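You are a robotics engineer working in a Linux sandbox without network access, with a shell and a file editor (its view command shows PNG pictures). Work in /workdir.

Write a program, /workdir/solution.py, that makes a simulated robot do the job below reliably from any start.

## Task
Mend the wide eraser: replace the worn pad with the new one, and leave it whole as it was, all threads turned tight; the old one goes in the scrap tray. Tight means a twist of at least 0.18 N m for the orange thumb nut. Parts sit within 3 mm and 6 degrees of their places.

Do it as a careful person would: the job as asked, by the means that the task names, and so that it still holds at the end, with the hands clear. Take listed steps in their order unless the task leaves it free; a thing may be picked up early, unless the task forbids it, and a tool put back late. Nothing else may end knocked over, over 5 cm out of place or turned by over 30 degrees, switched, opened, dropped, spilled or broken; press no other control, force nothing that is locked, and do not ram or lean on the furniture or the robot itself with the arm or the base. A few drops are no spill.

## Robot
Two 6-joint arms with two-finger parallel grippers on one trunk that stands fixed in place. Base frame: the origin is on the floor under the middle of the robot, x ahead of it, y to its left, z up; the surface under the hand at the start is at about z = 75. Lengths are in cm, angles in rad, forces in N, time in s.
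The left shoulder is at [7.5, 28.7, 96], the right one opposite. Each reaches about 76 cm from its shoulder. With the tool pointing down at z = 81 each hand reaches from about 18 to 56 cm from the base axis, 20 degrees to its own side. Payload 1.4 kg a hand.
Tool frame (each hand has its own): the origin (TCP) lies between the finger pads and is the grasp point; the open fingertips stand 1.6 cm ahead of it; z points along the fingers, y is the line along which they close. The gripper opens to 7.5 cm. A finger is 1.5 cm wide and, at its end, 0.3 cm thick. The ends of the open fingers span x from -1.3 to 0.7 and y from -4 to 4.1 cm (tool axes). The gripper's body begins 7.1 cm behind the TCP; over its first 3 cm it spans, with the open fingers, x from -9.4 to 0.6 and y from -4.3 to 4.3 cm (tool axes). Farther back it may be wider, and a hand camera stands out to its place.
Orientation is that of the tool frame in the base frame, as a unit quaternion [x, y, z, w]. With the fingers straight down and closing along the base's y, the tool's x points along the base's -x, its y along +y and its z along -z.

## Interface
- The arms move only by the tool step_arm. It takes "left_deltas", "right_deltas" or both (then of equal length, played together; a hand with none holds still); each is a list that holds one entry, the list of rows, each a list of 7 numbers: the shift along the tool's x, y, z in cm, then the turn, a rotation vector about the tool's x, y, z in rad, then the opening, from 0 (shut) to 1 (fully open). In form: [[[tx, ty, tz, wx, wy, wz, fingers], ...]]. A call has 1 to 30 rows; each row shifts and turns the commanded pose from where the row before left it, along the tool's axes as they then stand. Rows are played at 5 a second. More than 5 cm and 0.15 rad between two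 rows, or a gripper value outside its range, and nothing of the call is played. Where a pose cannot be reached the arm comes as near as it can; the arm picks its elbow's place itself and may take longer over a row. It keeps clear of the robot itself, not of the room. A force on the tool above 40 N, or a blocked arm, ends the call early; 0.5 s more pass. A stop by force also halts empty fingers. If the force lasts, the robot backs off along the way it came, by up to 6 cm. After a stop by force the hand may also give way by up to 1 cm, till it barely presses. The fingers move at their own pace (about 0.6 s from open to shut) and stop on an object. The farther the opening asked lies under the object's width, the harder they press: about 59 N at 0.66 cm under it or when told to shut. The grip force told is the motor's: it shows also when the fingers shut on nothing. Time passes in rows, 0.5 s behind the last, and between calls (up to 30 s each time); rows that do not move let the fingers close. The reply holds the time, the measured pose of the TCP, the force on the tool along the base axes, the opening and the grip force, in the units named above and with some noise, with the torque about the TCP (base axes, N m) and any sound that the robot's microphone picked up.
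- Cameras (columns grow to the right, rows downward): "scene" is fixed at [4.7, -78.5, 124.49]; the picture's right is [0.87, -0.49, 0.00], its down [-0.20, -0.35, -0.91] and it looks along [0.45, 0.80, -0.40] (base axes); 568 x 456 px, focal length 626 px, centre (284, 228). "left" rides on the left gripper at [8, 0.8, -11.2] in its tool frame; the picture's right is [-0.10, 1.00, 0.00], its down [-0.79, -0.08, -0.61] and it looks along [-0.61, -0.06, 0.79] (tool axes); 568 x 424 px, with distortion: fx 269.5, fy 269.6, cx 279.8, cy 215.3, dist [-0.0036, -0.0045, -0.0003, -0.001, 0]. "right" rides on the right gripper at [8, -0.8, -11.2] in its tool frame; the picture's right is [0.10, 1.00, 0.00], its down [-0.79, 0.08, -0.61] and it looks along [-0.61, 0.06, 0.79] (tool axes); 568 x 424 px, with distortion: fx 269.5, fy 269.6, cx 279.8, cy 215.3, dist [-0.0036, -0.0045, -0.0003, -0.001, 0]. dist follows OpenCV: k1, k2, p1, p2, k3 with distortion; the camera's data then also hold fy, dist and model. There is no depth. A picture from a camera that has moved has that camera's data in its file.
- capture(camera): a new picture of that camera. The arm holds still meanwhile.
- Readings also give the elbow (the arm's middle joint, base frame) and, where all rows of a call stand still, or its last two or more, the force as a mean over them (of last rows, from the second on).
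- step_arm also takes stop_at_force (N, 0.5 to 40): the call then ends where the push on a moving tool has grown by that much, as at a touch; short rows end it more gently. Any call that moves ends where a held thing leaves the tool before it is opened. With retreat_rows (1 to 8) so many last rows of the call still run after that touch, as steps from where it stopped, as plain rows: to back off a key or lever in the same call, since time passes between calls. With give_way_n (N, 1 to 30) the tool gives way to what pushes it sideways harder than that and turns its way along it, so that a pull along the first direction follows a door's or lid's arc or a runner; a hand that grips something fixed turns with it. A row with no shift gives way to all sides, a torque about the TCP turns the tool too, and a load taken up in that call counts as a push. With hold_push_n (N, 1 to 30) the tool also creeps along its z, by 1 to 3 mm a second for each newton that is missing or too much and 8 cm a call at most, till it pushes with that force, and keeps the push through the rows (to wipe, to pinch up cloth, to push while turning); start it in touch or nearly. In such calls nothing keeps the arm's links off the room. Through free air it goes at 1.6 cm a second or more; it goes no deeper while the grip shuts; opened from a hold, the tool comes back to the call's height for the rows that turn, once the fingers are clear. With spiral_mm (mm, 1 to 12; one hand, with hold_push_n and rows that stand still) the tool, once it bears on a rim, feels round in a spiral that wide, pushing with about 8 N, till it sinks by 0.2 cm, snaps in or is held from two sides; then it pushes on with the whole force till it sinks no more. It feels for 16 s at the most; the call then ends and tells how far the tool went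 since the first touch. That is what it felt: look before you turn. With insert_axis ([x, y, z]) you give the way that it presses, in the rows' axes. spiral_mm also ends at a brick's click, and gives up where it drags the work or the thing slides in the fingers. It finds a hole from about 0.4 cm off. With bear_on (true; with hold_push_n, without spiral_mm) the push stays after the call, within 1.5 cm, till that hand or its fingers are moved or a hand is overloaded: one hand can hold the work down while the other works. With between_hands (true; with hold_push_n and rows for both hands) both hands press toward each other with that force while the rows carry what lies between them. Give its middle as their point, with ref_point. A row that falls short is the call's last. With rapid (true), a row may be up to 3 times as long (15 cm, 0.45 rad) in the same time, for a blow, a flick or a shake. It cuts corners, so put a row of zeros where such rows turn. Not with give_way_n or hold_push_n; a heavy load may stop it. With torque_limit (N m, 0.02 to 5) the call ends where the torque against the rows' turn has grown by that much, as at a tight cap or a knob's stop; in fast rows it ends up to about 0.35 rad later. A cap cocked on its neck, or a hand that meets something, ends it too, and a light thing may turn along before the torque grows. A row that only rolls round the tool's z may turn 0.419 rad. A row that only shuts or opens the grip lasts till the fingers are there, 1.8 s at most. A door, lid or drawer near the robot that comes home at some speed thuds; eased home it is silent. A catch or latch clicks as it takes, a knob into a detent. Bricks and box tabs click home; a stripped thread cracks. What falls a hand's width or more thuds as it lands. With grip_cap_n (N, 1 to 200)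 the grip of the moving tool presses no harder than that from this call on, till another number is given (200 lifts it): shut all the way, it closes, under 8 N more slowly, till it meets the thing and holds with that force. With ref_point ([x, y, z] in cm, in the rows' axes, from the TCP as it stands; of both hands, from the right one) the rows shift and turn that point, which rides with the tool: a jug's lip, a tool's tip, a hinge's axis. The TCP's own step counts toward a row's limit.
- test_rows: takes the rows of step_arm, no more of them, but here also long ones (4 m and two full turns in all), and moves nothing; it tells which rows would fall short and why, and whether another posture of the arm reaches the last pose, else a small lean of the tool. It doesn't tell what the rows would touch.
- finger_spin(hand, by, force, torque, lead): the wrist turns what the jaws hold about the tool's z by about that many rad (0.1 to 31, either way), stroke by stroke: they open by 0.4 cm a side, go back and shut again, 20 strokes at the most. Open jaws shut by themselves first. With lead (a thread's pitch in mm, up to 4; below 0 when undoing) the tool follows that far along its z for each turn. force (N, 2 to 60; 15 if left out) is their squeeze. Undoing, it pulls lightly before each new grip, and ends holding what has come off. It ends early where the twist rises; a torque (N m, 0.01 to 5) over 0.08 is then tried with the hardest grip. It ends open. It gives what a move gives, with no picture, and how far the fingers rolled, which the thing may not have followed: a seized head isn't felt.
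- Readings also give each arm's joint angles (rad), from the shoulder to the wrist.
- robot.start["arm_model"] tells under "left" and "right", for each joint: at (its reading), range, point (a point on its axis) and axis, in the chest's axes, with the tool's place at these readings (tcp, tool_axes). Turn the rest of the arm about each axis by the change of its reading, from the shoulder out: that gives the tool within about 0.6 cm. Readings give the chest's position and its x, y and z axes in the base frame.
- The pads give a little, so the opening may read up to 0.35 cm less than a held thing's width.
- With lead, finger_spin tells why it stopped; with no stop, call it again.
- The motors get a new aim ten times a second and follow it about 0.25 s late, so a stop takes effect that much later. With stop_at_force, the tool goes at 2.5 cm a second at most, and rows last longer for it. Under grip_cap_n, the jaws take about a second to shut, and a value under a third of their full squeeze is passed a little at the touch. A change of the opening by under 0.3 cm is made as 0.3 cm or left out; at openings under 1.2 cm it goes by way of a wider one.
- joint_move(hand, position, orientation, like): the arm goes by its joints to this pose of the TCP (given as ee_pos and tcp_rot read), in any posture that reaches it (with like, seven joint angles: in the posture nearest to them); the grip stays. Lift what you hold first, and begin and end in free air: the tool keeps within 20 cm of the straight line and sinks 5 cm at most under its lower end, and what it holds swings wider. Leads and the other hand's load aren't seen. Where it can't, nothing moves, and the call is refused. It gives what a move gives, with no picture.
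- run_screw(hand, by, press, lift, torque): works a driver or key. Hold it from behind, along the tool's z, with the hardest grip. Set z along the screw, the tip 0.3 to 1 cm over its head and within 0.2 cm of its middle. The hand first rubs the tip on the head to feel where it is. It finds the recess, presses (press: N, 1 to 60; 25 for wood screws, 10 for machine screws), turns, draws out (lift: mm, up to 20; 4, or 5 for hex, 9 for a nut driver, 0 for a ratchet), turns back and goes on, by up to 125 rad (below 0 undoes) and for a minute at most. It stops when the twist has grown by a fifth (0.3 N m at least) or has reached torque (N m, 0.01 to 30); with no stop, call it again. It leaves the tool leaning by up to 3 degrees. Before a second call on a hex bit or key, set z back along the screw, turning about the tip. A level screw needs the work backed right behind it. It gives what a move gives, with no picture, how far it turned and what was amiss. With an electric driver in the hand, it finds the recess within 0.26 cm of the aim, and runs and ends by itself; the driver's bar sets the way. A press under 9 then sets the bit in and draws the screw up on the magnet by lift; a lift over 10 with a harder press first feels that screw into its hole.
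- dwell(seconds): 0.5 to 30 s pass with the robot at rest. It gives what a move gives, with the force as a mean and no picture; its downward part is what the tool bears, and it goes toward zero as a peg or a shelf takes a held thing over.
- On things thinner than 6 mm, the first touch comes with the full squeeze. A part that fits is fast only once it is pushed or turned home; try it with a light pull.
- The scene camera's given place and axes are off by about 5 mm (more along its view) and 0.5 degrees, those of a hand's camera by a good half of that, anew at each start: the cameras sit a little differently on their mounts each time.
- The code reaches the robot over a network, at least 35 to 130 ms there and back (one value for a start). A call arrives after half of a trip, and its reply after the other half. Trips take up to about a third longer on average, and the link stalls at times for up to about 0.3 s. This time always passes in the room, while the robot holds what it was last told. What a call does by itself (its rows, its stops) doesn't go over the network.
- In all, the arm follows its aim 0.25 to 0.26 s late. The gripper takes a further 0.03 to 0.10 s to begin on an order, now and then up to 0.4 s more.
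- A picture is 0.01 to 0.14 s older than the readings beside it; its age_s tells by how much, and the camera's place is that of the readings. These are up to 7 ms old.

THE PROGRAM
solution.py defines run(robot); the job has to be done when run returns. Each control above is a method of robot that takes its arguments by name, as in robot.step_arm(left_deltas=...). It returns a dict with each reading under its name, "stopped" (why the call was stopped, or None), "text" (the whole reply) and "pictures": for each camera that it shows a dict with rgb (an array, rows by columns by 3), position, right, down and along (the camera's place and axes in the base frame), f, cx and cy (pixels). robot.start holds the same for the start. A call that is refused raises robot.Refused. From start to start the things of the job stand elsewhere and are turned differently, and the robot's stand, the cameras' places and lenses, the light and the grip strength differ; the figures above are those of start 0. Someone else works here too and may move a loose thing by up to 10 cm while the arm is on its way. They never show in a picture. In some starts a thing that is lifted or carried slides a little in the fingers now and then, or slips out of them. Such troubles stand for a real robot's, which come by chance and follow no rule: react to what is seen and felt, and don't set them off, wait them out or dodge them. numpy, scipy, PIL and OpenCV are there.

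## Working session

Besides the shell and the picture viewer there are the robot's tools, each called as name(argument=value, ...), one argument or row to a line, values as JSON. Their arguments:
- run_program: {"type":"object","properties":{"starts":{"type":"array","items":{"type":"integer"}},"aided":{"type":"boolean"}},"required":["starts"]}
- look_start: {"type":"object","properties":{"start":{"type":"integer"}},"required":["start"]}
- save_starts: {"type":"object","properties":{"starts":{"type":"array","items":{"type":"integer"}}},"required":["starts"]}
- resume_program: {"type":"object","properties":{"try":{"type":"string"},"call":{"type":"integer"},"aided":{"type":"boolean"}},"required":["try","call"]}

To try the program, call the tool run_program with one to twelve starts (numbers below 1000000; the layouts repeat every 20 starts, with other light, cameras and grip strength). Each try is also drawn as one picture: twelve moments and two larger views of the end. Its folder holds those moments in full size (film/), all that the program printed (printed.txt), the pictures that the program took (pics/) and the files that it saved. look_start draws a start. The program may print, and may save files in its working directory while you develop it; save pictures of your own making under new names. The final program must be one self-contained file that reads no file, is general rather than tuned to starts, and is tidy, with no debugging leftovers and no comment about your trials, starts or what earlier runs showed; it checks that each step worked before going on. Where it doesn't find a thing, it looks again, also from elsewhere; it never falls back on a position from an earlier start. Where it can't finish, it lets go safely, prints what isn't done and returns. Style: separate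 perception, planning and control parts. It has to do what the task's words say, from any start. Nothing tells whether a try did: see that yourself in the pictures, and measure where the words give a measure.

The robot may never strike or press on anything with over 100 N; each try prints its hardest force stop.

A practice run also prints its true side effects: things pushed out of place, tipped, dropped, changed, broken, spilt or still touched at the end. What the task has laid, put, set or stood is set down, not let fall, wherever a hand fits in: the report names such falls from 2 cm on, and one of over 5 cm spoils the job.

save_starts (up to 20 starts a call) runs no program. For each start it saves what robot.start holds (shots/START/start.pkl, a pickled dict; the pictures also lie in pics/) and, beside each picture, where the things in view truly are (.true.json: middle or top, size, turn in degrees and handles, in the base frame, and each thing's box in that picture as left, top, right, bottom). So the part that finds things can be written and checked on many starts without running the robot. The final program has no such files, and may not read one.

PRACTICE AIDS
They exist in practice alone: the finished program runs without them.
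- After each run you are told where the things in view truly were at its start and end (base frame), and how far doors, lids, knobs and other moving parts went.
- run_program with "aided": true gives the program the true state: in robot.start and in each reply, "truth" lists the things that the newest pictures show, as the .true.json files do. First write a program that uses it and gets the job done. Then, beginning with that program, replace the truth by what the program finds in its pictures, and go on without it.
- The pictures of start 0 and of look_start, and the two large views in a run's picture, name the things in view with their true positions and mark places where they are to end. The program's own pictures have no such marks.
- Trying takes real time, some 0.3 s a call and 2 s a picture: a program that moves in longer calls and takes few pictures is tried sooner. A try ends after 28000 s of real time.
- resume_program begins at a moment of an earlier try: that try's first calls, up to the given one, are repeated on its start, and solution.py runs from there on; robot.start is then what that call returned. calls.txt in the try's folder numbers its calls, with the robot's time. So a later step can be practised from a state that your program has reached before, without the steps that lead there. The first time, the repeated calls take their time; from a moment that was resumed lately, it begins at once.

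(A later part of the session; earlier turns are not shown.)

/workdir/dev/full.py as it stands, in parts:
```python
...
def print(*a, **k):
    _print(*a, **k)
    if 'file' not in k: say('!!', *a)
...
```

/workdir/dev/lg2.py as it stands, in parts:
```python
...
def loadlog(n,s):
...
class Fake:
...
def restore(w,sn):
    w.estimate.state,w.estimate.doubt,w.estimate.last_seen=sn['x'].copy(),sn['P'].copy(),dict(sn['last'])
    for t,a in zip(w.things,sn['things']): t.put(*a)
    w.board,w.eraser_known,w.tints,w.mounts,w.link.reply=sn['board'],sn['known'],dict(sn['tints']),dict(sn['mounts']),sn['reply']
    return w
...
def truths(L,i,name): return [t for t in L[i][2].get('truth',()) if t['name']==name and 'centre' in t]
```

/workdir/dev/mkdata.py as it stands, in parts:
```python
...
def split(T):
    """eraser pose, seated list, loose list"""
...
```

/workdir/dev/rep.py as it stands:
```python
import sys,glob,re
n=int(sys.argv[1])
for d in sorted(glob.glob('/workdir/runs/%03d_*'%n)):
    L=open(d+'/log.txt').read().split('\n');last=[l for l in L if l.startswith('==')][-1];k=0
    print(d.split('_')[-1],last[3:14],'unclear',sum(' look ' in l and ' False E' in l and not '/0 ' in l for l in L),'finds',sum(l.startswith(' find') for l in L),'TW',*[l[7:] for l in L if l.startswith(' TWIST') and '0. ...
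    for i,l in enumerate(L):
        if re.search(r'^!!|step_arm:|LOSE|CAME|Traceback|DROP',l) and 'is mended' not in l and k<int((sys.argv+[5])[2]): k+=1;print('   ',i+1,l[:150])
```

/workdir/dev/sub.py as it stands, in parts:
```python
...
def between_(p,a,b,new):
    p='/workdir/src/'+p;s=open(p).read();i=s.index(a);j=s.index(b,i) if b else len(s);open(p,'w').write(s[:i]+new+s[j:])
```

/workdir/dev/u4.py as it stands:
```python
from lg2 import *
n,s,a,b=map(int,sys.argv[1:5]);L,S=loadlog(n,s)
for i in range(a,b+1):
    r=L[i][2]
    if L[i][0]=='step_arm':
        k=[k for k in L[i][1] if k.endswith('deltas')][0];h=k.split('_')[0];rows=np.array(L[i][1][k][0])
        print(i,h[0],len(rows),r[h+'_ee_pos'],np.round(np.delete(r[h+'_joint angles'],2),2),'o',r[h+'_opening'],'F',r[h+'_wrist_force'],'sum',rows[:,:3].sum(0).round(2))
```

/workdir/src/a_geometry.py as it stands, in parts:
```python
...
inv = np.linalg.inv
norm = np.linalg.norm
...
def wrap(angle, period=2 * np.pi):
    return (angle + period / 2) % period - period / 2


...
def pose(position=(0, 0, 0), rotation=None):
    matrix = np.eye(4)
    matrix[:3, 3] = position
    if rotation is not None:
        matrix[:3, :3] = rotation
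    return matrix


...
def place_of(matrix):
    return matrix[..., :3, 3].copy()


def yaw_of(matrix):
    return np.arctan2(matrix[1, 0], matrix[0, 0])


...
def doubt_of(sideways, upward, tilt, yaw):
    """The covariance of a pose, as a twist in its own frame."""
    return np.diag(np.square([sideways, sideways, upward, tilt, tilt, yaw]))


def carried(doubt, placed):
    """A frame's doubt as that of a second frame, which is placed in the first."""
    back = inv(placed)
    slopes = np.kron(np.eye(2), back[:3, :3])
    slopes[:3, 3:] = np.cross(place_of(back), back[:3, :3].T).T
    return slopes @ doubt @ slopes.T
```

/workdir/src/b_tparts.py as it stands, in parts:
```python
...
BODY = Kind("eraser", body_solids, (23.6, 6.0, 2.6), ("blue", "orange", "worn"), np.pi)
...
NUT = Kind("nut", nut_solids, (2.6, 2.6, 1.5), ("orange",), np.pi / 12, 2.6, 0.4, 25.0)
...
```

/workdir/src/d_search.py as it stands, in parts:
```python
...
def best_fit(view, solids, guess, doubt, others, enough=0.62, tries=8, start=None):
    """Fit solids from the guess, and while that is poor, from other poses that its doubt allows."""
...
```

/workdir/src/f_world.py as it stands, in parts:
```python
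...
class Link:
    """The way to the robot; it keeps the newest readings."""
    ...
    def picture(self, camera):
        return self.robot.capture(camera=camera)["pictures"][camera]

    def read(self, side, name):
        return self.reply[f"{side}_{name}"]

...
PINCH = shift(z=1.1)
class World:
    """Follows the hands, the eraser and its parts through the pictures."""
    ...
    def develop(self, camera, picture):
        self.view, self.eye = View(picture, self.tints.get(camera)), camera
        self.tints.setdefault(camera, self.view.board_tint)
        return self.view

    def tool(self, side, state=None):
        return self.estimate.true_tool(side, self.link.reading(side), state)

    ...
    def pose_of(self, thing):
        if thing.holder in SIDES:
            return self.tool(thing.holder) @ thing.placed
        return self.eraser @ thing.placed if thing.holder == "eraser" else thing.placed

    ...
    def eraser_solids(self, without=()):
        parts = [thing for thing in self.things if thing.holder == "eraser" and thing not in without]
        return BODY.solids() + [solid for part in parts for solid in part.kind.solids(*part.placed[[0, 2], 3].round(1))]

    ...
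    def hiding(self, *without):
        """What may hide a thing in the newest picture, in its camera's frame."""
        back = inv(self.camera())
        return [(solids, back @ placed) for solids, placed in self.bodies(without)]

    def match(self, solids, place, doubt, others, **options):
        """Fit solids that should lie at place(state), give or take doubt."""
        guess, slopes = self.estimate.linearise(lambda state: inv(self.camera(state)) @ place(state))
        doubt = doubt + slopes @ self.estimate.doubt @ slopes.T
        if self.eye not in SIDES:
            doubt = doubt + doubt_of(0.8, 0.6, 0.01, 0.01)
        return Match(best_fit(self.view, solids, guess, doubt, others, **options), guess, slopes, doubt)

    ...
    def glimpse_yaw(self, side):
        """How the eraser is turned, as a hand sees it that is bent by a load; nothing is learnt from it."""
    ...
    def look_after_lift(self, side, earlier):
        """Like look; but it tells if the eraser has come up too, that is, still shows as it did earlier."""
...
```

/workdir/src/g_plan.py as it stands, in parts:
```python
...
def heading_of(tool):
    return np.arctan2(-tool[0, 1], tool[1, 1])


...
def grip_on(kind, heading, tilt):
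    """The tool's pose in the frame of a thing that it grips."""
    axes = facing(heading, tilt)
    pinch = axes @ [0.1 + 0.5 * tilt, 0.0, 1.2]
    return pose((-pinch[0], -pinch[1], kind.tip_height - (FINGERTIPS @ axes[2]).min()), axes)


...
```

run_program(
  starts=[1,29,34,25,26,27,32,35,38,39],
  aided=true,
)

```text
start 1: the program ran to its end; ended at 1122 s after 686 calls; force stops 0; side effects: none; picture: runs/021_start1/film.png
truly, at the start (base frame, cm): wide eraser body middle [28.6, -10.1, 78.8], turned -102.0 degrees; outer felt pad middle [29.6, -5.5, 79.6], turned -102.0 degrees; new pad middle [37.0, 8.2, 77.4], turned 112.0 degrees; outer felt pad middle [27.7, -14.7, 79.6], turned -102.0 degrees; pad frame middle [28.6, -10.1, 78.9], turned -102.0 degrees; thick brass washer middle [30.7, -0.3, 79.7], turned -102.0 degrees; thick brass washer middle [26.6, -19.9, 79.7], turned -102.0 degrees; orange thumb nut middle [30.7, -0.3, 80.8], turned -102.0 degrees; orange thumb nut middle [26.6, -19.9, 80.8], turned -102.0 degrees; worn pad middle [28.6, -10.1, 79.6], turned -102.0 degrees; scrap tray top [26.5, -37.0, 76.3], turned -132.0 degrees; scrap tray middle [26.5, -37.0, 77.4], turned -132.0 degrees; mending board middle [28.4, -17.1, 75.4], turned -125.0 degrees; eraser leaflet middle [63.8, -26.6, 88.3], turned -141.0 degrees; folded paper middle [50.0, -55.2, 75.1], its own corners [[47.0, -48.5, 75.0], [42.8, -54.3, 75.2], [52.7, -61.8, 75.2], [57.1, -55.6, 75.0]], 39% lying open
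truly, at the end (base frame, cm): wide eraser body middle [26.1, -9.9, 78.8], turned -128.0 degrees; outer felt pad middle [29.0, -6.2, 79.6], turned -128.0 degrees; new pad middle [26.1, -9.9, 79.6], turned 52.0 degrees; outer felt pad middle [23.2, -13.6, 79.6], turned -128.0 degrees; pad frame middle [26.1, -9.9, 78.9], turned -128.0 degrees; thick brass washer middle [32.2, -2.0, 79.7], turned 153.0 degrees; thick brass washer middle [19.9, -17.8, 79.7], turned -140.0 degrees; orange thumb nut middle [32.3, -2.0, 80.8], turned 88.0 degrees; orange thumb nut middle [20.0, -17.8, 80.8], turned 124.0 degrees; worn pad middle [26.6, -37.0, 77.8], turned 168.0 degrees; scrap tray top [26.5, -37.0, 76.3], turned -132.0 degrees; scrap tray middle [26.5, -37.0, 77.4], turned -132.0 degrees; mending board middle [28.4, -17.1, 75.4], turned -125.0 degrees; folded paper middle [50.0, -55.2, 75.1], its own corners [[47.0, -48.5, 75.0], [42.8, -54.3, 75.2], [52.7, -61.8, 75.2], [57.1, -55.6, 75.0]], 39% lying open
While trying to put on the second washer: a thing lies elsewhere than was planned for.
The eraser is mended.

start 29: the program ran to its end; ended at 1423 s after 898 calls; force stops 0; side effects: none; picture: runs/021_start29/film.png
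truly, at the start (base frame, cm): wide eraser body middle [47.2, -6.1, 78.8], turned -128.0 degrees; outer felt pad middle [50.1, -2.4, 79.6], turned -128.0 degrees; new pad middle [61.8, 19.7, 77.4], turned -87.0 degrees; outer felt pad middle [44.3, -9.8, 79.6], turned -128.0 degrees; pad frame middle [47.2, -6.1, 78.9], turned -128.0 degrees; thick brass washer middle [53.4, 1.8, 79.7], turned -128.0 degrees; thick brass washer middle [41.1, -14.0, 79.7], turned -128.0 degrees; orange thumb nut middle [53.4, 1.8, 80.8], turned -128.0 degrees; orange thumb nut middle [41.1, -14.0, 80.8], turned -128.0 degrees; worn pad middle [47.2, -6.1, 79.6], turned -128.0 degrees; scrap tray top [45.8, -34.3, 76.3], turned -98.0 degrees; scrap tray middle [45.8, -34.3, 77.4], turned -98.0 degrees; mending board middle [46.7, -7.2, 75.4], turned -98.0 degrees
truly, at the end (base frame, cm): wide eraser body middle [47.6, -5.4, 78.8], turned -128.0 degrees; outer felt pad middle [50.5, -1.6, 79.6], turned -128.0 degrees; new pad middle [47.6, -5.4, 79.6], turned -128.0 degrees; outer felt pad middle [44.7, -9.0, 79.6], turned -128.0 degrees; pad frame middle [47.6, -5.3, 78.9], turned -128.0 degrees; thick brass washer middle [53.7, 2.6, 79.7], turned -127.0 degrees; thick brass washer middle [41.5, -13.3, 79.7], turned -127.0 degrees; orange thumb nut middle [53.7, 2.6, 80.8], turned 138.0 degrees; orange thumb nut middle [41.5, -13.3, 80.8], turned 100.0 degrees; worn pad middle [47.4, -34.5, 77.8], turned 172.0 degrees; scrap tray top [45.7, -34.3, 76.3], turned -98.0 degrees; scrap tray middle [45.7, -34.3, 77.4], turned -98.0 degrees
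While trying to take off the frame: the eraser came up with the frame.
While trying to seat the new pad: the new pad does not sit right.
The eraser is mended.

start 34: the program ran to its end; ended at 984 s after 630 calls; force stops 0; side effects: none; picture: runs/021_start34/film.png
truly, at the start (base frame, cm): wide eraser body middle [29.2, 5.9, 78.8], turned -103.0 degrees; outer felt pad middle [30.3, 10.5, 79.6], turned -103.0 degrees; new pad middle [40.6, 24.7, 77.4], turned -81.0 degrees; outer felt pad middle [28.2, 1.3, 79.6], turned -103.0 degrees; pad frame middle [29.2, 5.9, 78.9], turned -103.0 degrees; thick brass washer middle [31.5, 15.6, 79.7], turned -103.0 degrees; thick brass washer middle [26.9, -3.8, 79.7], turned -103.0 degrees; orange thumb nut middle [31.5, 15.6, 80.8], turned -103.0 degrees; orange thumb nut middle [26.9, -3.8, 80.8], turned -103.0 degrees; worn pad middle [29.2, 5.9, 79.6], turned -103.0 degrees; scrap tray top [31.9, -23.2, 76.3], turned -99.0 degrees; mending board middle [33.0, 3.9, 75.4], turned -99.0 degrees; scrap tray middle [31.9, -23.2, 77.4], turned -99.0 degrees; eraser leaflet middle [64.5, 10.4, 88.3], turned -104.0 degrees
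truly, at the end (base frame, cm): wide eraser body middle [29.1, 5.3, 78.8], turned -109.0 degrees; outer felt pad middle [30.7, 9.7, 79.6], turned -109.0 degrees; new pad middle [29.1, 5.3, 79.6], turned -110.0 degrees; outer felt pad middle [27.5, 0.9, 79.6], turned -110.0 degrees; pad frame middle [29.1, 5.3, 78.9], turned -109.0 degrees; thick brass washer middle [32.5, 14.7, 79.7], turned 117.0 degrees; thick brass washer middle [25.8, -4.1, 79.7], turned -109.0 degrees; orange thumb nut middle [32.5, 14.7, 80.8], turned 132.0 degrees; orange thumb nut middle [25.8, -4.1, 80.8], turned 135.0 degrees; worn pad middle [32.0, -23.2, 77.8], turned -159.0 degrees; scrap tray top [31.9, -23.2, 76.3], turned -99.0 degrees; scrap tray middle [31.9, -23.2, 77.4], turned -99.0 degrees; mending board middle [33.0, 3.9, 75.4], turned -99.0 degrees
The eraser is mended.

start 25: the program ran to its end; ended at 1104 s after 661 calls; force stops 0; side effects: none; picture: runs/021_start25/film.png
truly, at the start (base frame, cm): wide eraser body middle [43.3, -7.0, 78.8], turned -93.0 degrees; outer felt pad middle [43.6, -2.3, 79.6], turned -93.0 degrees; new pad middle [30.3, -7.3, 77.4], turned -80.0 degrees; outer felt pad middle [43.1, -11.7, 79.6], turned -93.0 degrees; pad frame middle [43.3, -7.0, 78.9], turned -93.0 degrees; thick brass washer middle [43.8, 3.0, 79.7], turned -93.0 degrees; thick brass washer middle [42.8, -17.0, 79.7], turned -93.0 degrees; orange thumb nut middle [43.8, 3.0, 80.8], turned -93.0 degrees; orange thumb nut middle [42.8, -17.0, 80.8], turned -93.0 degrees; worn pad middle [43.3, -7.0, 79.6], turned -93.0 degrees; scrap tray top [33.6, -35.0, 76.3], turned -102.0 degrees; scrap tray middle [33.6, -35.0, 77.4], turned -102.0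 degrees; mending board middle [36.3, -8.0, 75.4], turned -102.0 degrees
truly, at the end (base frame, cm): wide eraser body middle [42.7, -7.3, 78.8], turned -90.0 degrees; outer felt pad middle [42.8, -2.7, 79.6], turned -90.0 degrees; new pad middle [42.8, -7.4, 79.6], turned -90.0 degrees; outer felt pad middle [42.7, -12.1, 79.6], turned -90.0 degrees; pad frame middle [42.7, -7.4, 78.9], turned -90.0 degrees; thick brass washer middle [42.8, 2.7, 79.7], turned -101.0 degrees; thick brass washer middle [42.7, -17.3, 79.7], turned -106.0 degrees; orange thumb nut middle [42.8, 2.7, 80.8], turned 159.0 degrees; orange thumb nut middle [42.7, -17.3, 80.8], turned 144.0 degrees; worn pad middle [33.8, -35.2, 77.8], turned 168.0 degrees; scrap tray top [33.6, -35.0, 76.3], turned -102.0 degrees; scrap tray middle [33.6, -35.0, 77.4], turned -102.0 degrees; mending board middle [36.2, -8.0, 75.4], turned -102.0 degrees
The eraser is mended.

start 26: the program ran to its end; ended at 952 s after 588 calls; force stops 0; side effects: none; picture: runs/021_start26/film.png
truly, at the start (base frame, cm): wide eraser body middle [41.4, 7.8, 78.8], turned -124.0 degrees; outer felt pad middle [44.1, 11.6, 79.6], turned -124.0 degrees; new pad middle [34.5, 34.3, 77.4], turned 144.0 degrees; outer felt pad middle [38.8, 3.9, 79.6], turned -124.0 degrees; pad frame middle [41.4, 7.8, 78.9], turned -124.0 degrees; thick brass washer middle [47.1, 16.0, 79.7], turned -124.0 degrees; thick brass washer middle [35.8, -0.5, 79.7], turned -124.0 degrees; orange thumb nut middle [47.1, 16.0, 80.8], turned -124.0 degrees; orange thumb nut middle [35.8, -0.5, 80.8], turned -124.0 degrees; worn pad middle [41.4, 7.8, 79.6], turned -124.0 degrees; scrap tray top [46.0, -13.9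, 76.3], turned -83.0 degrees; mending board middle [39.8, 12.5, 75.4], turned -83.0 degrees; scrap tray middle [46.0, -13.9, 77.4], turned -83.0 degrees
truly, at the end (base frame, cm): wide eraser body middle [41.6, 7.4, 78.8], turned -120.0 degrees; outer felt pad middle [44.0, 11.5, 79.6], turned -120.0 degrees; new pad middle [41.6, 7.5, 79.6], turned 60.0 degrees; outer felt pad middle [39.3, 3.4, 79.6], turned -120.0 degrees; pad frame middle [41.6, 7.5, 78.9], turned -120.0 degrees; thick brass washer middle [46.6, 16.1, 79.7], turned -121.0 degrees; thick brass washer middle [36.7, -1.2, 79.7], turned -134.0 degrees; orange thumb nut middle [46.6, 16.1, 80.8], turned 136.0 degrees; orange thumb nut middle [36.7, -1.2, 80.8], turned 109.0 degrees; worn pad middle [46.5, -13.8, 77.8], turned -143.0 degrees; scrap tray top [46.0, -13.9, 76.3], turned -83.0 degrees; mending board middle [39.8, 12.5, 75.4], turned -83.0 degrees; scrap tray middle [46.0, -13.9, 77.4], turned -83.0 degrees
The eraser is mended.

start 27: the program ran to its end; ended at 1034 s after 661 calls; force stops 0; side effects: none; picture: runs/021_start27/film.png
truly, at the start (base frame, cm): wide eraser body middle [26.0, 14.4, 78.8], turned -109.0 degrees; outer felt pad middle [27.5, 18.8, 79.6], turned -109.0 degrees; new pad middle [21.4, 37.1, 77.4], turned 1.0 degrees; outer felt pad middle [24.5, 10.0, 79.6], turned -109.0 degrees; pad frame middle [26.0, 14.4, 78.9], turned -109.0 degrees; thick brass washer middle [29.2, 23.9, 79.7], turned -109.0 degrees; thick brass washer middle [22.8, 4.9, 79.7], turned -109.0 degrees; orange thumb nut middle [29.2, 23.9, 80.8], turned -109.0 degrees; orange thumb nut middle [22.8, 4.9, 80.8], turned -109.0 degrees; worn pad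 middle [26.0, 14.4, 79.6], turned -109.0 degrees; scrap tray top [40.6, -9.5, 76.3], turned -77.0 degrees; scrap tray middle [40.6, -9.5, 77.4], turned -77.0 degrees; mending board middle [31.4, 16.1, 75.4], turned -77.0 degrees; eraser leaflet middle [60.2, 31.1, 88.3], turned -87.0 degrees
truly, at the end (base frame, cm): wide eraser body middle [25.0, 14.4, 78.8], turned -108.0 degrees; outer felt pad middle [26.4, 18.9, 79.6], turned -108.0 degrees; new pad middle [25.0, 14.4, 79.6], turned 72.0 degrees; outer felt pad middle [23.5, 10.0, 79.6], turned -108.0 degrees; pad frame middle [24.9, 14.4, 78.9], turned -108.0 degrees; thick brass washer middle [28.0, 23.9, 79.7], turned -108.0 degrees; thick brass washer middle [21.9, 4.9, 79.7], turned -108.0 degrees; orange thumb nut middle [28.0, 23.9, 80.8], turned 152.0 degrees; orange thumb nut middle [21.9, 4.9, 80.8], turned 116.0 degrees; worn pad middle [42.1, -9.3, 77.8], turned -137.0 degrees; scrap tray top [40.6, -9.5, 76.3], turned -77.0 degrees; mending board middle [31.4, 16.1, 75.4], turned -77.0 degrees; eraser leaflet middle [60.2, 31.1, 88.3], turned -87.0 degrees; scrap tray middle [40.6, -9.5, 77.4], turned -77.0 degrees; small whiteboard middle [37.9, 73.1, 75.4], turned -74.0 degrees
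The eraser is mended.

start 32: the program ran to its end; ended at 944 s after 592 calls; force stops 0; side effects: none; picture: runs/021_start32/film.png
truly, at the start (base frame, cm): wide eraser body middle [45.5, 2.1, 78.8], turned -84.0 degrees; outer felt pad middle [45.0, 6.8, 79.6], turned -84.0 degrees; new pad middle [38.3, 20.7, 77.4], turned 72.0 degrees; outer felt pad middle [46.0, -2.6, 79.6], turned -84.0 degrees; pad frame middle [45.5, 2.1, 78.9], turned -84.0 degrees; thick brass washer middle [44.4, 12.0, 79.7], turned -84.0 degrees; thick brass washer middle [46.6, -7.8, 79.7], turned -84.0 degrees; orange thumb nut middle [44.4, 12.0, 80.8], turned -84.0 degrees; orange thumb nut middle [46.6, -7.8, 80.8], turned -84.0 degrees; worn pad middle [45.5, 2.1, 79.6], turned -84.0 degrees; scrap tray top [49.2, -23.4, 76.3], turned -88.0 degrees; mending board middle [45.2, 3.5, 75.4], turned -88.0 degrees; scrap tray middle [49.2, -23.4, 77.4], turned -88.0 degrees
truly, at the end (base frame, cm): wide eraser body middle [45.2, 2.3, 78.8], turned -82.0 degrees; outer felt pad middle [44.6, 6.9, 79.6], turned -82.0 degrees; new pad middle [45.2, 2.3, 79.6], turned 98.0 degrees; outer felt pad middle [45.8, -2.4, 79.6], turned -82.0 degrees; pad frame middle [45.2, 2.3, 78.9], turned -82.0 degrees; thick brass washer middle [43.8, 12.2, 79.7], turned -37.0 degrees; thick brass washer middle [46.6, -7.7, 79.7], turned -82.0 degrees; orange thumb nut middle [43.8, 12.2, 80.8], turned 123.0 degrees; orange thumb nut middle [46.6, -7.6, 80.8], turned 142.0 degrees; worn pad middle [49.8, -23.9, 77.8], turned -178.0 degrees; scrap tray top [49.2, -23.5, 76.3], turned -88.0 degrees; scrap tray middle [49.2, -23.5, 77.4], turned -88.0 degrees
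The eraser is mended.

start 35: the program ran to its end; ended at 391 s after 213 calls; force stops 0; side effects: none; picture: runs/021_start35/film.png
truly, at the start (base frame, cm): wide eraser body middle [40.3, -6.2, 78.8], turned -36.0 degrees; outer felt pad middle [36.5, -3.4, 79.6], turned -36.0 degrees; new pad middle [40.2, 13.0, 77.4], turned -88.0 degrees; outer felt pad middle [44.1, -9.0, 79.6], turned -36.0 degrees; pad frame middle [40.3, -6.2, 78.9], turned -36.0 degrees; thick brass washer middle [32.2, -0.3, 79.7], turned -36.0 degrees; thick brass washer middle [48.3, -12.2, 79.7], turned -36.0 degrees; orange thumb nut middle [32.2, -0.3, 80.8], turned -36.0 degrees; orange thumb nut middle [48.3, -12.2, 80.8], turned -36.0 degrees; worn pad middle [40.3, -6.2, 79.6], turned -36.0 degrees; scrap tray top [47.6, -25.9, 76.3], turned -77.0 degrees; mending board middle [38.7, -0.2, 75.4], turned -77.0 degrees; scrap tray middle [47.6, -25.9, 77.4], turned -77.0 degrees
truly, at the end (base frame, cm): wide eraser body middle [39.5, -16.6, 78.8], turned 27.0 degrees; outer felt pad middle [35.3, -18.7, 79.6], turned 26.0 degrees; new pad middle [40.2, 13.0, 77.4], turned -88.0 degrees; outer felt pad middle [43.7, -14.5, 79.6], turned 27.0 degrees; pad frame middle [39.5, -16.6, 78.9], turned 26.0 degrees; thick brass washer middle [36.9, -9.2, 76.3], turned 26.0 degrees; thick brass washer middle [48.6, -4.2, 76.3], turned 27.0 degrees; orange thumb nut middle [28.4, 5.8, 76.6], turned -134.0 degrees; orange thumb nut middle [42.6, -6.1, 76.6], turned -140.0 degrees; worn pad middle [39.5, -16.6, 79.6], turned 26.0 degrees; scrap tray top [47.6, -25.9, 76.3], turned -77.0 degrees; scrap tray middle [47.6, -25.9, 77.4], turned -77.0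 degrees; small whiteboard middle [47.7, 57.8, 75.4], turned -75.0 degrees
While trying to take off the frame: no hand can bring the frame to its place.
While trying to take off the frame: no hand can bring the frame to its place.
While trying to take off the frame: no hand can bring the frame to its place.
While trying to take off the frame: no hand can bring the frame to its place.
While trying to take off the frame: no hand can bring the frame to its place.
While trying to take off the frame: no hand can bring the frame to its place.
While trying to take off the frame: no hand can bring the frame to its place.
Not done: take off the frame; put the worn pad in the scrap tray; seat the new pad; check the outer pads; put on the frame; put on the first washer; put on the second washer; put on the second nut; tighten the second nut; put on the first nut; tighten the first nut; check the mended eraser

start 38: the program ran to its end; ended at 1035 s after 662 calls; force stops 0; side effects: none; picture: runs/021_start38/film.png
truly, at the start (base frame, cm): wide eraser body middle [40.9, 6.4, 78.8], turned -66.0 degrees; outer felt pad middle [39.0, 10.7, 79.6], turned -66.0 degrees; new pad middle [48.5, 24.1, 77.4], turned 138.0 degrees; outer felt pad middle [42.8, 2.1, 79.6], turned -66.0 degrees; pad frame middle [40.9, 6.4, 78.9], turned -66.0 degrees; thick brass washer middle [36.9, 15.5, 79.7], turned -66.0 degrees; thick brass washer middle [44.9, -2.8, 79.7], turned -66.0 degrees; orange thumb nut middle [36.9, 15.5, 80.8], turned -66.0 degrees; orange thumb nut middle [44.9, -2.8, 80.8], turned -66.0 degrees; worn pad middle [40.9, 6.4, 79.6], turned -66.0 degrees; scrap tray top [46.5, -14.6, 76.3], turned -79.0 degrees; mending board middle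 [38.5, 11.3, 75.4], turned -79.0 degrees; scrap tray middle [46.5, -14.6, 77.4], turned -79.0 degrees; eraser leaflet middle [67.8, 26.4, 88.3], turned -67.0 degrees
truly, at the end (base frame, cm): wide eraser body middle [40.2, 5.8, 78.8], turned -65.0 degrees; outer felt pad middle [38.2, 10.1, 79.6], turned -65.0 degrees; new pad middle [40.3, 5.8, 79.6], turned 115.0 degrees; outer felt pad middle [42.3, 1.6, 79.6], turned -64.0 degrees; pad frame middle [40.2, 5.8, 78.9], turned -64.0 degrees; thick brass washer middle [35.9, 14.9, 79.7], turned -64.0 degrees; thick brass washer middle [44.5, -3.2, 79.7], turned -65.0 degrees; orange thumb nut middle [35.9, 14.9, 80.8], turned 156.0 degrees; orange thumb nut middle [44.5, -3.2, 80.8], turned -169.0 degrees; worn pad middle [46.8, -14.5, 77.8], turned 11.0 degrees; scrap tray top [46.5, -14.6, 76.3], turned -79.0 degrees; mending board middle [38.5, 11.3, 75.4], turned -79.0 degrees; scrap tray middle [46.5, -14.6, 77.4], turned -79.0 degrees
The eraser is mended.

start 39: the program ran to its end; ended at 954 s after 614 calls; force stops 0; side effects: none; picture: runs/021_start39/film.png
truly, at the start (base frame, cm): wide eraser body middle [44.6, 14.1, 78.8], turned -103.0 degrees; outer felt pad middle [45.7, 18.7, 79.6], turned -103.0 degrees; new pad middle [29.5, 26.4, 77.4], turned -142.0 degrees; outer felt pad middle [43.5, 9.6, 79.6], turned -103.0 degrees; pad frame middle [44.6, 14.1, 78.9], turned -103.0 degrees; thick brass washer middle [46.9, 23.9, 79.7], turned -103.0 degrees; thick brass washer middle [42.3, 4.4, 79.7], turned -103.0 degrees; orange thumb nut middle [46.9, 23.9, 80.8], turned -103.0 degrees; orange thumb nut middle [42.3, 4.4, 80.8], turned -103.0 degrees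; worn pad middle [44.6, 14.1, 79.6], turned -103.0 degrees; scrap tray top [48.6, -8.4, 76.3], turned 168.0 degrees; mending board middle [41.5, 6.5, 75.4], turned -79.0 degrees; scrap tray middle [48.6, -8.4, 77.4], turned 168.0 degrees
truly, at the end (base frame, cm): wide eraser body middle [44.1, 14.0, 78.8], turned -103.0 degrees; outer felt pad middle [45.1, 18.6, 79.6], turned -102.0 degrees; new pad middle [44.1, 14.0, 79.6], turned -103.0 degrees; outer felt pad middle [43.1, 9.4, 79.6], turned -102.0 degrees; pad frame middle [44.1, 14.0, 78.9], turned -102.0 degrees; thick brass washer middle [46.2, 23.8, 79.7], turned -116.0 degrees; thick brass washer middle [42.0, 4.3, 79.7], turned -101.0 degrees; orange thumb nut middle [46.3, 23.7, 80.8], turned 169.0 degrees; orange thumb nut middle [42.0, 4.2, 80.8], turned 121.0 degrees; worn pad middle [48.9, -8.3, 77.8], turned -132.0 degrees; scrap tray top [48.6, -8.4, 76.3], turned 168.0 degrees; mending board middle [41.5, 6.5, 75.4], turned -79.0 degrees
While trying to put on the second washer: a thing lies elsewhere than was planned for.
The eraser is mended.
```

```bash
cd /workdir/dev && ./py rep.py 21 3; cat > dr.py <<'E'
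import sys,re
n,s=map(int,sys.argv[1:3]);last=None
for l in open('/workdir/runs/%03d_start%d/log.txt'%(n,s)):
    if l.startswith('=='): print('\n'+l[3:].strip(),end=': ')
    if re.match(r' (left|right) -?\d',l): print(l.strip(),end='; ')
    m=re.search(r'#(\d+) .*true \(\[(.*?), (.*?)\], (.*?)\)',l)
    if m:
        v=list(map(float,m.groups()[1:]))
        if not last or abs(v[0]-last[0])+abs(v[1]-last[1])>.5 or abs(v[2]-last[2])>1.5: print('#%s(%g,%g,%g)'%(m[1],*v),end=' ');last=v
E
./py dr.py 21 35; echo; ./py dr.py 21 1 | grep "(" 
```

```text
start1 #685 t1118  unclear 4 finds 2 TW 0.271 0.280
    289 !! While trying to put on the second washer: a thing lies elsewhere than was planned for.
start25 #660 t1100  unclear 4 finds 2 TW 0.345 0.275
start26 #588 t952 t unclear 7 finds 2 TW 0.330 0.270
start27 #661 t1034  unclear 2 finds 2 TW 0.338 0.273
start29 #897 t1418  unclear 6 finds 2 TW 0.284 0.327
    169    CAME ALONG
    171 !! While trying to take off the frame: the eraser came up with the frame.
    280 !! While trying to seat the new pad: the new pad does not sit right.
start32 #591 t939 t unclear 3 finds 2 TW 0.296 0.340
start34 #630 t984 t unclear 1 finds 2 TW 0.288 0.354
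start35 #212 t386 t unclear 0 finds 2 TW
    128 !! While trying to take off the frame: no hand can bring the frame to its place.
    129 !! While trying to take off the frame: no hand can bring the frame to its place.
    130 !! While trying to take off the frame: no hand can bring the frame to its place.
start38 #662 t1035  unclear 1 finds 2 TW 0.275 0.291
start39 #614 t954 t unclear 0 finds 2 TW 0.287 0.306
    243 !! While trying to put on the second washer: a thing lies elsewhere than was planned for.

#0 t0 find the eraser, the new pad and the tray: #1(40.3,-6.2,-36) 
#11 t18 take off the first nut: right 0.00 -1.15..2.85; right 0.00 -1.14..2.86; 
#90 t170 take off the second nut: right 0.00 -1.59..2.31; right 0.00 -1.59..2.31; #147(39.5,-16.6,27) 
#172 t331 take off the second washer: 
#194 t360 take off the first washer: 
#212 t386 take off the frame: 
#212 t386 take the left hand away: 
#212 t386 take the right hand away: 
#0 t0 find the eraser, the new pad and the tray: #1(28.6,-10.1,-102) 
#276 t494 put on the first washer: #347(29.3,-10.2,-100) 
#398 t658 tighten the second nut: right 0.00 -1.11..2.89; right 0.00 -1.11..2.89; #432(29.1,-9.8,-99) #511(25,-8.6,-121) 
#531 t889 tighten the first nut: right -0.33 -0.82..0.80; right -0.33 -0.82..0.88; #679(26.1,-9.9,-128) 
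```

```bash
cd /workdir/dev && grep -n "#14[0-9] \|#15[0-3] " ../runs/021_start35/log.txt | cut -c1-170; ./py u4.py 21 35 140 150; awk '/#47[0-9] t/{p=1} /#512/{p=0} p' ../runs/021_start1/log.txt | cut -c1-140 | head -48
```

```text
71:  #141 t278 look right True E 40.40 -5.75 -35.6 true ([40.2, -6.2], -36.0) 0.71/340 cpu 0.1
72:  #144 t286 look right True E 40.45 -5.79 -35.5 true ([40.2, -6.2], -36.0) 0.73/340 cpu 0.1
73:  #147 t293 look right True E 39.61 -16.04 27.0 true ([39.5, -16.6], 27.0) 0.26/344 0.26/335 0.71/647 0.71/647 0.35/664 cpu 3.3
74:  #149 t298 look right True E 39.63 -16.07 26.7 true ([39.5, -16.6], 27.0) 0.71/640 cpu 0.1
140 r 16 [48.25, -11.94, 82.75] [0.31 0.77 1.38 0.99 1.56 1.89] o 4.4 F [-0.9, 0.2, 1.0] sum [ 0.42 -0.06 -0.07]
142 r 12 [48.47, -11.7, 82.86] [ 0.5   0.81  1.29  1.03  1.57 -1.68] o 2.5 F [0.2, 0.4, 2.8] sum [-0.36  0.33  0.08]
143 r 16 [48.36, -11.88, 82.56] [0.31 0.77 1.38 0.97 1.57 1.89] o 4.39 F [1.0, 1.2, 0.9] sum [ 0.46 -0.07 -0.06]
145 r 12 [48.53, -11.75, 82.7] [ 0.5   0.82  1.28  1.03  1.57 -1.67] o 2.48 F [5.3, 2.4, 0.1] sum [-0.36  0.34 -0.05]
146 r 16 [48.47, -11.84, 82.88] [0.31 0.78 1.36 1.   1.57 1.89] o 4.38 F [-3.2, -2.0, -0.5] sum [ 0.49 -0.09 -0.01]
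148 r 5 [48.39, -12.01, 82.75] [0.31 0.77 1.37 0.99 1.57 1.89] o 4.38 F [-0.7, 0.3, -1.5] sum [ 0.02 -0.14  0.11]
150 r 3 [48.32, -12.08, 84.94] [0.31 0.74 1.33 1.06 1.57 1.89] o 4.38 F [-0.2, 0.1, -0.4] sum [-0.05  0.07 -2.54]
```

```bash
cd /workdir/dev && f=../runs/021_start1/log.txt; n=$(grep -n "#511 " $f | cut -d: -f1); sed -n "$((n-24)),$((n+14))p" $f | cut -c1-125 | sed 's/pressed//'; cat > u7.py <<'E'
from lg2 import *
n=int(sys.argv[1])
for s in map(int,sys.argv[2:]):
    L,S=loadlog(n,s);out=[];last=None
    for i in range(11,175):
        if L[i][0]!='capture': continue
        b=truths(L,i,'wide eraser body');N=truths(L,i,'orange thumb nut');h=list(L[i][2]['pictures'])[0]
        if not b or not N: continue
        p=L[i-1][2].get(h+'_ee_pos')
        if p is None: continue
        t=min(N,key=lambda t:norm(np.array(t['centre'][:2])-p[:2]));y=t['yaw']-b[0]['yaw']
        if last is not None and abs(wrap(np.radians(y-last)))>.05: out.append('%d:%d/%.1f'%(i,(y-last)%360,t['foot_top_z'][0]-80))
        last=y
    print(s,*out)
E
./py u7.py 21 35 38 39
```

```text
35 32:57/0.1 37:214/0.1 40:215/0.2 43:216/0.3 46:215/0.3 49:216/0.4 52:214/0.4 55:214/0.5 58:215/0.6 61:215/0.6 64:216/0.7 67:215/0.7 95:98/0.1 112:56/0.1 117:215/0.1 120:215/0.2 123:215/0.3 126:216/0.3 129:215/0.4 132:215/0.4 135:214/0.5 138:215/0.6 141:216/0.6 144:215/0.7 147:147/0.7
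38 32:56/0.1 35:215/0.1 38:217/0.2 41:214/0.3 44:213/0.3 47:214/0.4 50:214/0.4 53:215/0.5 56:215/0.6 59:215/0.6 62:215/0.7 65:215/0.7 89:101/0.1 106:57/0.1 109:216/0.1 112:216/0.2 115:214/0.3 118:214/0.3 121:215/0.4 124:216/0.4 127:215/0.5 130:215/0.6 133:214/0.6 136:217/0.7 139:211/0.7 153:59/-2.7
39 33:56/0.1 36:217/0.1 39:215/0.2 42:215/0.3 45:215/0.3 48:215/0.4 51:216/0.4 54:215/0.5 57:215/0.6 60:215/0.6 63:215/0.7 66:214/0.7 90:97/0.1 108:57/0.1 111:215/0.1 114:214/0.2 117:214/0.3 120:214/0.3 123:215/0.4 126:216/0.4 129:215/0.5 132:215/0.6 135:214/0.6 138:215/0.7 141:217/0.7bash: 418
420: arithmetic syntax error in expression (error token is "420")
```

```bash
cd /workdir/dev && f=../runs/021_start1/log.txt; sed -n "372,440p" $f | cut -c1-150 | sed 's/pressed//;s/ twist//;s/look right//;s/cpu.*//' | awk '/->/{printf "%s:%s ",$1,$2; next} {print}'; ./py u4.py 21 1 505 513
```

```text
-0.91->-1.11:0.043  TWIST 0.000
  #463 t775  True E 28.95 -9.47 80.4 true ([29.1, -9.8], -99.0) 0.66/487 
2.89->2.69:0.009 2.69->2.49:0.062 2.49->2.29:0.081 2.29->2.09:0.049 2.09->1.89:0.039 1.89->1.69:0.059 1.69->1.49:0.049 1.49->1.29:0.030 1.29->1.09:0.021 1.09->0.89:0.059 0.89->0.69:0.090 0.69->0.49:0.130 0.49->0.42:0.139    #479 glimpse 80.0 0.26/336 true [-99.0] nuts [(144.0, 80.1), (128.0, 75.9)]
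0.42->0.35:0.138    #481 glimpse 80.4 0.16/567 true [-99.0] nuts [(140.0, 80.1), (128.0, 75.9)]
0.35->0.28:0.240    #483 glimpse 80.8 0.25/365 true [-99.0] nuts [(136.0, 80.1), (128.0, 75.9)]
0.28->0.21:0.289    #485 glimpse 80.7 0.16/616 true [-99.0] nuts [(132.0, 80.1), (128.0, 75.9)]
0.21->0.14:0.281    #487 glimpse 80.5 0.16/650 true [-99.0] nuts [(129.0, 80.1), (128.0, 75.9)]
0.14->0.07:0.281    #489 glimpse 79.6 0.17/676 true [-100.0] nuts [(125.0, 80.1), (128.0, 75.9)]
0.07->0.00:0.310    #491 glimpse 80.0 0.25/514 true [-100.0] nuts [(122.0, 80.1), (128.0, 75.9)]
0.00->-0.07:0.340    #493 glimpse 79.8 0.28/514 true [-100.0] nuts [(118.0, 80.1), (128.0, 75.9)]
-0.07->-0.14:0.270    #495 glimpse 76.4 0.23/449 true [-104.0] nuts [(114.0, 80.1), (128.0, 75.9)]
-0.14->-0.21:0.342    #497 glimpse 80.4 0.29/520 true [-107.0] nuts [(110.0, 80.1), (128.0, 75.9)]
-0.21->-0.28:0.271    #499 glimpse 80.4 0.28/522 true [-110.0] nuts [(107.0, 80.1), (128.0, 75.9)]
-0.28->-0.35:0.321    #501 glimpse 80.4 0.30/524 true [-114.0] nuts [(103.0, 80.1), (128.0, 75.9)]
-0.35->-0.42:0.289    #503 glimpse 80.4 0.15/658 true [-117.0] nuts [(99.0, 80.1), (128.0, 75.9)]
-0.42->-0.49:0.361    #505 glimpse 80.4 0.17/660 true [-120.0] nuts [(96.0, 80.1), (128.0, 75.9)]
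-0.49->-0.56:0.301    #507 glimpse 59.1 0.58/408 true [-121.0] nuts [(95.0, 80.1), (128.0, 75.9)]
 TWIST 0.271
  #511 t859  True E 24.72 -8.12 58.7 true ([25.0, -8.6], -121.0) 0.20/685 0.20/685 0.72/555 0.72/555 0.31/651 
   offset nut 0.85/87 [-0.    0.01  0.06  0.   -0.    0.  ] true [30.2, 0.0] yaw 94.0 tilt 0 z 4.2 rel [10.05 -0.03]
== #511 t859 put on the first nut
 pick nut right tilt 0.17 hd 0.76 goal [ 19.54 -16.67  80.1 ]
  #515 t866  True E 24.70 -8.20 58.1 true ([25.0, -8.6], -121.0) 0.53/272 0.54/272 
   follow nut True 0.53/272 0.54/272 0.73/74 | board est [ 32.59 -25.46] rel [-10.48 -15.78   0.  ] yaw -9.6 tilt 0.0 true [33.0, -25.8] yaw 128.0 til
  #518 t872  False E 24.73 -8.23 58.1 true ([25.0, -8.6], -121.0) 0.66/26 
   follow nut True 0.66/26 0.87/81 | board est [ 32.61 -25.44] rel [-10.44 -15.8    0.  ] yaw -9.6 tilt 0.0 true [33.0, -25.8] yaw 128.0 tilt 0 z 0.0 
  #520 t874  False E 24.72 -8.23 58.1 true ([25.0, -8.6], -121.0) 0.71/26 
     held right est [ 32.62 -25.4 ] rel [-10.4  -15.78  -0.04] yaw -9.5 tilt 0.2 true [33.0, -25.8] yaw 128.0 tilt 0 z 0.0 rel [-10.62 -15.72]
   #521 crept miss [-0.26 -0.03 -0.28] F [-0.5, 0.2, -0.3]
  #522 t876  True E 24.70 -8.15 58.1 true ([25.0, -8.6], -121.0) 0.46/80 0.46/80 0.43/75 0.39/66 0.49/43 
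     held right est [ 32.35 -25.45] rel [-10.65 -15.63   1.47] yaw -9.6 tilt 0.9 true [32.7, -25.8] yaw 128.0 tilt 0 z 1.5 rel [-10.78 -15.46]
 picked o 2.45 right est [ 32.35 -25.45] rel [-10.65 -15.63   1.47] yaw -9.6 tilt 0.9 true [32.7, -25.8] yaw 128.0 tilt 0 z 1.5 rel [-10.78 -15.46]
  #524 t882  True E 24.70 -8.15 58.3 true ([25.0, -8.6], -121.0) 0.61/181 
     held right est [ 19.4  -16.66] rel [-10.02   0.03   7.22] yaw 15.2 tilt 0.1 true [19.7, -17.1] yaw 152.0 tilt 1 z 7.2 rel [-10.02   0.17]
  #526 t884  True E 24.70 -8.17 58.4 true ([25.0, -8.6], -121.0) 0.62/173 
     held right est [ 19.48 -16.64] rel [-9.95 -0.    6.44] yaw 15.4 tilt 0.1 true [19.8, -17.1] yaw 153.0 tilt 1 z 6.5 rel [-9.96  0.08]
   #527 crept miss [0.03 0.04 0.06] F [0.3, -0.8, -1.4]
  #528 t886  True E 24.67 -8.12 58.5 true ([25.0, -8.6], -121.0) 0.57/143 
     held right est [ 19.5  -16.65] rel [-9.97 -0.05  4.73] yaw 15.5 tilt 0.2 true [19.8, -17.1] yaw 153.0 tilt 0 z 4.8 rel [-9.96  0.08]
 inserted
  #531 t889  True E 24.65 -8.10 58.8 true ([25.0, -8.6], -121.0) 0.67/301 
506 r 1 [29.9, 0.44, 82.03] [0.78 0.6  1.69 0.83 1.54 1.3 ] o 2.48 F [0.0, 0.6, 18.0] sum [ 0.03 -0.17  0.02]
508 r 5 [29.76, 0.64, 82.39] [0.78 0.6  1.69 0.84 1.53 1.3 ] o 2.48 F [-0.5, 0.1, -3.1] sum [ 0.99  3.29 -5.03]
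509 r 1 [29.81, 0.63, 82.37] [0.78 0.6  1.69 0.84 1.53 1.3 ] o 4.38 F [-0.6, -0.3, -0.1] sum [0. 0. 0.]
510 r 4 [29.73, 0.52, 86.64] [0.78 0.53 1.61 0.98 1.53 1.3 ] o 4.38 F [0.6, 0.1, -1.5] sum [ 0.24 -0.11 -4.37]
```

```bash
cd /workdir/dev && f=../runs/021_start29/log.txt; sed -n "164,172p;268,281p" $f | cut -c1-175 | sed 's/look right//;s/cpu.*//'; grep -h -A1 hanging ../runs/021_*/log.txt | grep -v "^--" | sed 's/.*hanging /h/;s/.*) \([0-9.]*\/[0-9]*\).*/\1/' | paste - - | awk '{printf "%s>%s  ",$1,$2}'; echo; grep -h glimpse ../runs/021_*/log.txt | awk '{printf "%s ",substr($4,1,4)}'; ./py - <<'E'
from lg2 import *
L,S=loadlog(21,29)
import re
t=open('/workdir/runs/021_start29/log.txt').read().split('\n');i=int(re.search(r'#(\d+)',t[166])[1])+1
print(i,[(x['name'],x['foot_top_z'],x['tilt']) for x in L[i][2]['truth'] if 'tilt' in x])
E
```

```text
  #300 t499  True E 47.19 -6.47 54.7 true ([47.3, -6.3], -125.0) 0.75/254 
  #302 t501  True E 47.23 -6.54 54.8 true ([47.3, -6.4], -125.0) 0.58/140 
     held right est [47.19 -6.48] rel [0.03 0.06 2.54] yaw -0.2 tilt 0.0 true [47.3, -6.3] yaw -125.0 tilt 0 z 2.6 rel [0.08 0.06]
   #303 crept miss [-0.41 -0.37 -1.55] F [5.5, 3.2, -4.0]
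   hanging 0.59/148
   CAME ALONG
   #305 crept miss [-0.08 -0.02  0.18] F [0.4, 0.2, 0.9]
!! While trying to take off the frame: the eraser came up with the frame.
 pick frame right tilt 0.17 hd 0.96 goal [41.23  1.46 75.9 ]
   #419 crept miss [0.19 0.15 0.37] F [-0.4, -1.1, 1.4]
  #420 t688  True E 47.57 -6.04 55.0 true ([47.8, -5.9], -125.0) 0.48/176 0.48/176 0.22/164 0.48/176 0.13/186 
     held right est [47.73 -5.95] rel [ 0.16 -0.08  2.14] yaw 0.2 tilt 0.9 true [47.9, -5.8] yaw -125.0 tilt 11 z 2.2 rel [ 0.14 -0.02]
 inserted
  #423 t692  True E 47.63 -6.06 54.8 true ([47.8, -5.9], -125.0) 0.44/176 0.45/180 
   offset new pad 0.50/51 None true [48.0, -5.7] yaw -125.0 tilt 6 z 2.2 rel [ 0.28 -0.05]
  #426 t699  True E 47.64 -6.08 54.8 true ([47.8, -5.9], -125.0) 0.63/673 
   offset new pad 0.71/141 [ 0.44  0.01  0.3   0.02 -0.09  0.  ] true [48.0, -5.7] yaw -125.0 tilt 6 z 2.2 rel [ 0.28 -0.05]
  #430 t707  True E 47.68 -6.09 54.7 true ([47.8, -5.9], -125.0) 0.50/674 0.50/674 0.50/674 0.50/674 0.17/682 
   offset new pad 0.40/115 None true [48.0, -5.7] yaw -125.0 tilt 6 z 2.2 rel [ 0.28 -0.05]
  #433 t716  True E 47.70 -6.12 54.7 true ([47.8, -5.9], -125.0) 0.58/530 
   offset new pad 0.77/125 [ 0.39 -0.01  0.33  0.01 -0.09  0.  ] true [48.0, -5.7] yaw -125.0 tilt 6 z 2.2 rel [ 0.28 -0.05]
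!! While trying to seat the new pad: the new pad does not sit right.
 pick new pad right tilt 0.62 hd 0.95 goal [47.7  -6.12 78.1 ]
h0.57/471>0.64/457  h0.50/260>0.76/254  h0.48/189>0.79/249  h0.18/157>0.59/159  h0.31/132>0.49/225  h0.34/233>0.64/308  h0.60/504>0.74/474  h0.62/471>0.68/417  h0.33/241>0.69/248  h0.43/185>0.76/192  h0.29/152>0.51/164  h0.38/244>0.63/323  h0.47/232>0.78/247  h0.43/271>0.74/288  h0.49/239>0.75/203  h0.22/128>0.55/152  h0.38/171>0.55/213  h0.31/228>0.63/229  h0.40/205>0.74/228  h0.43/327>0.67/385  h0.30/221>0.57/234  h0.37/248>0.67/206  h0.30/147>0.58/151  h0.29/223>0.61/272  h0.65/306>0.84/336  h0.22/342>0.71/327  h0.29/196>0.72/209  h0.24/131>0.62/136  h0.59/148>CAME  h0.27/140>0.56/145  h0.33/230>0.63/321  h0.63/465>0.78/517  h0.55/527>0.74/561  h0.25/146>0.61/157  h0.33/221>0.68/230  h0.36/129>0.62/141  h0.25/230>0.69/247  h0.47/196>0.74/297  h0.63/460>0.72/427  h0.32/234>0.71/246  h0.38/172>0.68/184  h0.26/151>0.55/201  h0.48/209>0.67/307  h0.45/229>0.71/286  h0.32/204>0.77/242  h0.19/184>0.63/161  h0.39/148>0.77/151  h0.64/464>0.75/443  h0.53/198>0.81/288  h0.36/214>0.62/202  h0.29/161>0.66/164  h0.25/153>0.58/215  h0.42/225>0.74/292  h0.41/268>0.72/328  h0.51/442>0.75/455  h0.35/248>0.71/239  h0.44/200>0.77/237  h0.27/149>0.50/191  h0.23/255>0.55/200  
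0.26 0.16 0.25 0.16 0.16 0.17 0.25 0.28 0.23 0.29 0.28 0.30 0.15 0.17 0.58 0.12 0.16 0.26 0.09 0.09 0.55 0.30 0.30 0.29 0.31 0.30 0.32 0.62 0.57 0.54 0.06 0.06 0.09 0.06 0.72 0.71 0.71 0.70 0.69 0.60 0.63 0.62 0.65 0.65 0.62 0.62 0.61 0.60 0.68 0.58 0.57 0.56 0.58 0.58 0.56 0.13 0.11 0.08 0.09 0.08 0.52 0.53 0.58 0.63 0.60 0.62 0.62 0.71 0.65 0.63 0.67 0.59 0.64 0.61 0.60 0.60 0.29 0.57 0.55 0.53 0.71 0.71 0.74 0.74 0.74 0.13 0.53 0.58 0.57 0.56 0.56 0.55 0.63 0.63 0.58 0.56 0.58 0.56 0.66 0.65 0.61 0.57 0.57 0.57 0.57 0.66 0.65 0.65 0.62 0.64 0.65 0.63 0.51 0.64 0.52 0.57 304 [('wide eraser body', [78.4, 84.9], 2), ('outer felt pad', [80.7, 84.0], 2), ('new pad', [75.9, 79.0], 0), ('outer felt pad', [81.0, 84.3], 2), ('pad frame', [81.0, 82.5], 2), ('thick brass washer', [75.9, 76.7], 0), ('thick brass washer', [75.9, 76.7], 0), ('orange thumb nut', [75.9, 77.4], 0), ('orange thumb nut', [75.9, 77.4], 0), ('worn pad', [80.9, 84.1], 2), ('mending board', [75.0, 75.9], 0), ('scrap tray', [75.9, 78.9], 0), ('eraser leaflet', [75.0, 101.5], 0)]
```

```bash
cd /workdir/dev && cat > e4.py <<'E'
from sub import *
C='h_control.py';K='i_skills.py';N='j_nuts.py';J='k_job.py';P='g_plan.py';W='f_world.py'
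between_(W,'    def glimpse_yaw(','    def look_after_lift(','''    def glimpse_turn(self, side, tool):
        """How far the eraser has turned under a hand that is bent by a load and held near tool; None if unclear."""
        self.develop(side, self.link.picture(side))
        guess = inv(tool @ self.mounts[side]) @ self.eraser
        doubt = carried(doubt_of(0.15, 0.15, 0.03, 0.06), inv(tool @ PINCH) @ self.eraser)
        fit = best_fit(self.view, self.eraser_solids(), guess, doubt, self.hiding(BODY), 0.55, 12)
        return yaw_of(inv(guess) @ fit.placed) if fit.score > 0.42 else None

''')
E
./py e4.py; cat > u8.py <<'E'
from lg2 import *
import re
for s in map(int,sys.argv[1:]):
    L,S=loadlog(21,s);w=World(Link(Fake(L)));out=[];tilt=0
    for l in open('/workdir/runs/021_start%d/log.txt'%s):
        m=re.match(r' (left|right) (-?[\d.]+) ',l)
        if m: tilt=float(m[2])
        m=re.search(r'#(\d+) glimpse',l)
        if not m: continue
        i=int(m[1]);j=max(k for (t,k) in S if k<i);restore(w,S[('after',j)][0]);w.link.reply=L[i-1][2];h,P=picture(L,i);w.link.picture=lambda c:P
        T=w.tool(h);nut=min(w.nuts,key=lambda n:norm(place_of(w.pose_of(n))-place_of(T)))
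        y=w.glimpse_turn(h,pose(place_of(w.pose_of(nut)))@grip_on(NUT,heading_of(T),tilt))
        tr=truths(L,i,'wide eraser body')[0]['yaw']-truths(L,j,'wide eraser body')[0]['yaw']
        out.append('%s(%d)'%('-' if y is None else '%.0f'%np.degrees(y),tr))
    print(s,*out)
E
./py u8.py 1 25 26 & ./py u8.py 29 34 27; wait; ./py u4.py 21 29 296 303
```

```text
29 -0(0) -0(0) -1(0) -1(0) -1(0) -0(0) -0(0) -0(0) -0(0) -0(0) -1(0) -1(-1)
34 -0(0) -0(0) -0(0) -0(0) -0(0) -1(1) -1(1) -1(1) -1(1) -2(-1) -3(-1) -7(-5)
27 -1(-1) -1(-1) -1(-1) -1(-1) -1(-1) -1(-1) -1(-1) -1(-1) -1(-1) -1(-1) -1(-1)
1 0(0) 0(0) 0(0) -0(0) -0(0) -0(-1) -1(-1) -1(-1) -4(-5) -8(-8) -11(-11) -(-15) -(-18) -(-21) -(-22) -1(0) -0(0) -1(-1) -1(-1) -4(-4) -7(-7)
25 -0(0) -0(0) -0(0) -0(0) -0(0) -1(0) -0(0) -0(0) -0(0) -0(0) -0(0) 0(0) -0(0)
26 0(0) 0(0) 0(0) 0(0) -0(0) 0(0) -0(0) -0(0) -0(0) -1(0)
297 r 10 [47.54, -6.1, 80.35] [ 0.54  0.96  1.1   0.92  1.51 -0.44] o 7.42 F [-1.3, -0.3, -1.0] sum [0.58 0.03 4.51]
298 r 5 [47.39, -6.2, 80.18] [ 0.54  0.96  1.11  0.92  1.51 -0.44] o 7.42 F [-0.1, -1.1, -0.3] sum [ 0.08  0.03 -0.03]
299 r 5 [47.3, -6.17, 80.31] [ 0.54  0.96  1.11  0.93  1.51 -0.44] o 7.42 F [-1.6, -0.4, 0.2] sum [-0.02 -0.01 -0.1 ]
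301 r 1 [47.38, -6.16, 80.23] [ 0.54  0.96  1.11  0.92  1.51 -0.44] o 5.25 F [0.3, -0.2, -0.1] sum [0. 0. 0.]
303 r 15 [46.95, -6.55, 83.19] [ 0.54  0.94  1.03  1.05  1.51 -0.44] o 5.25 F [5.5, 3.2, -4.0] sum [-0.68 -0.05 -4.33]
```

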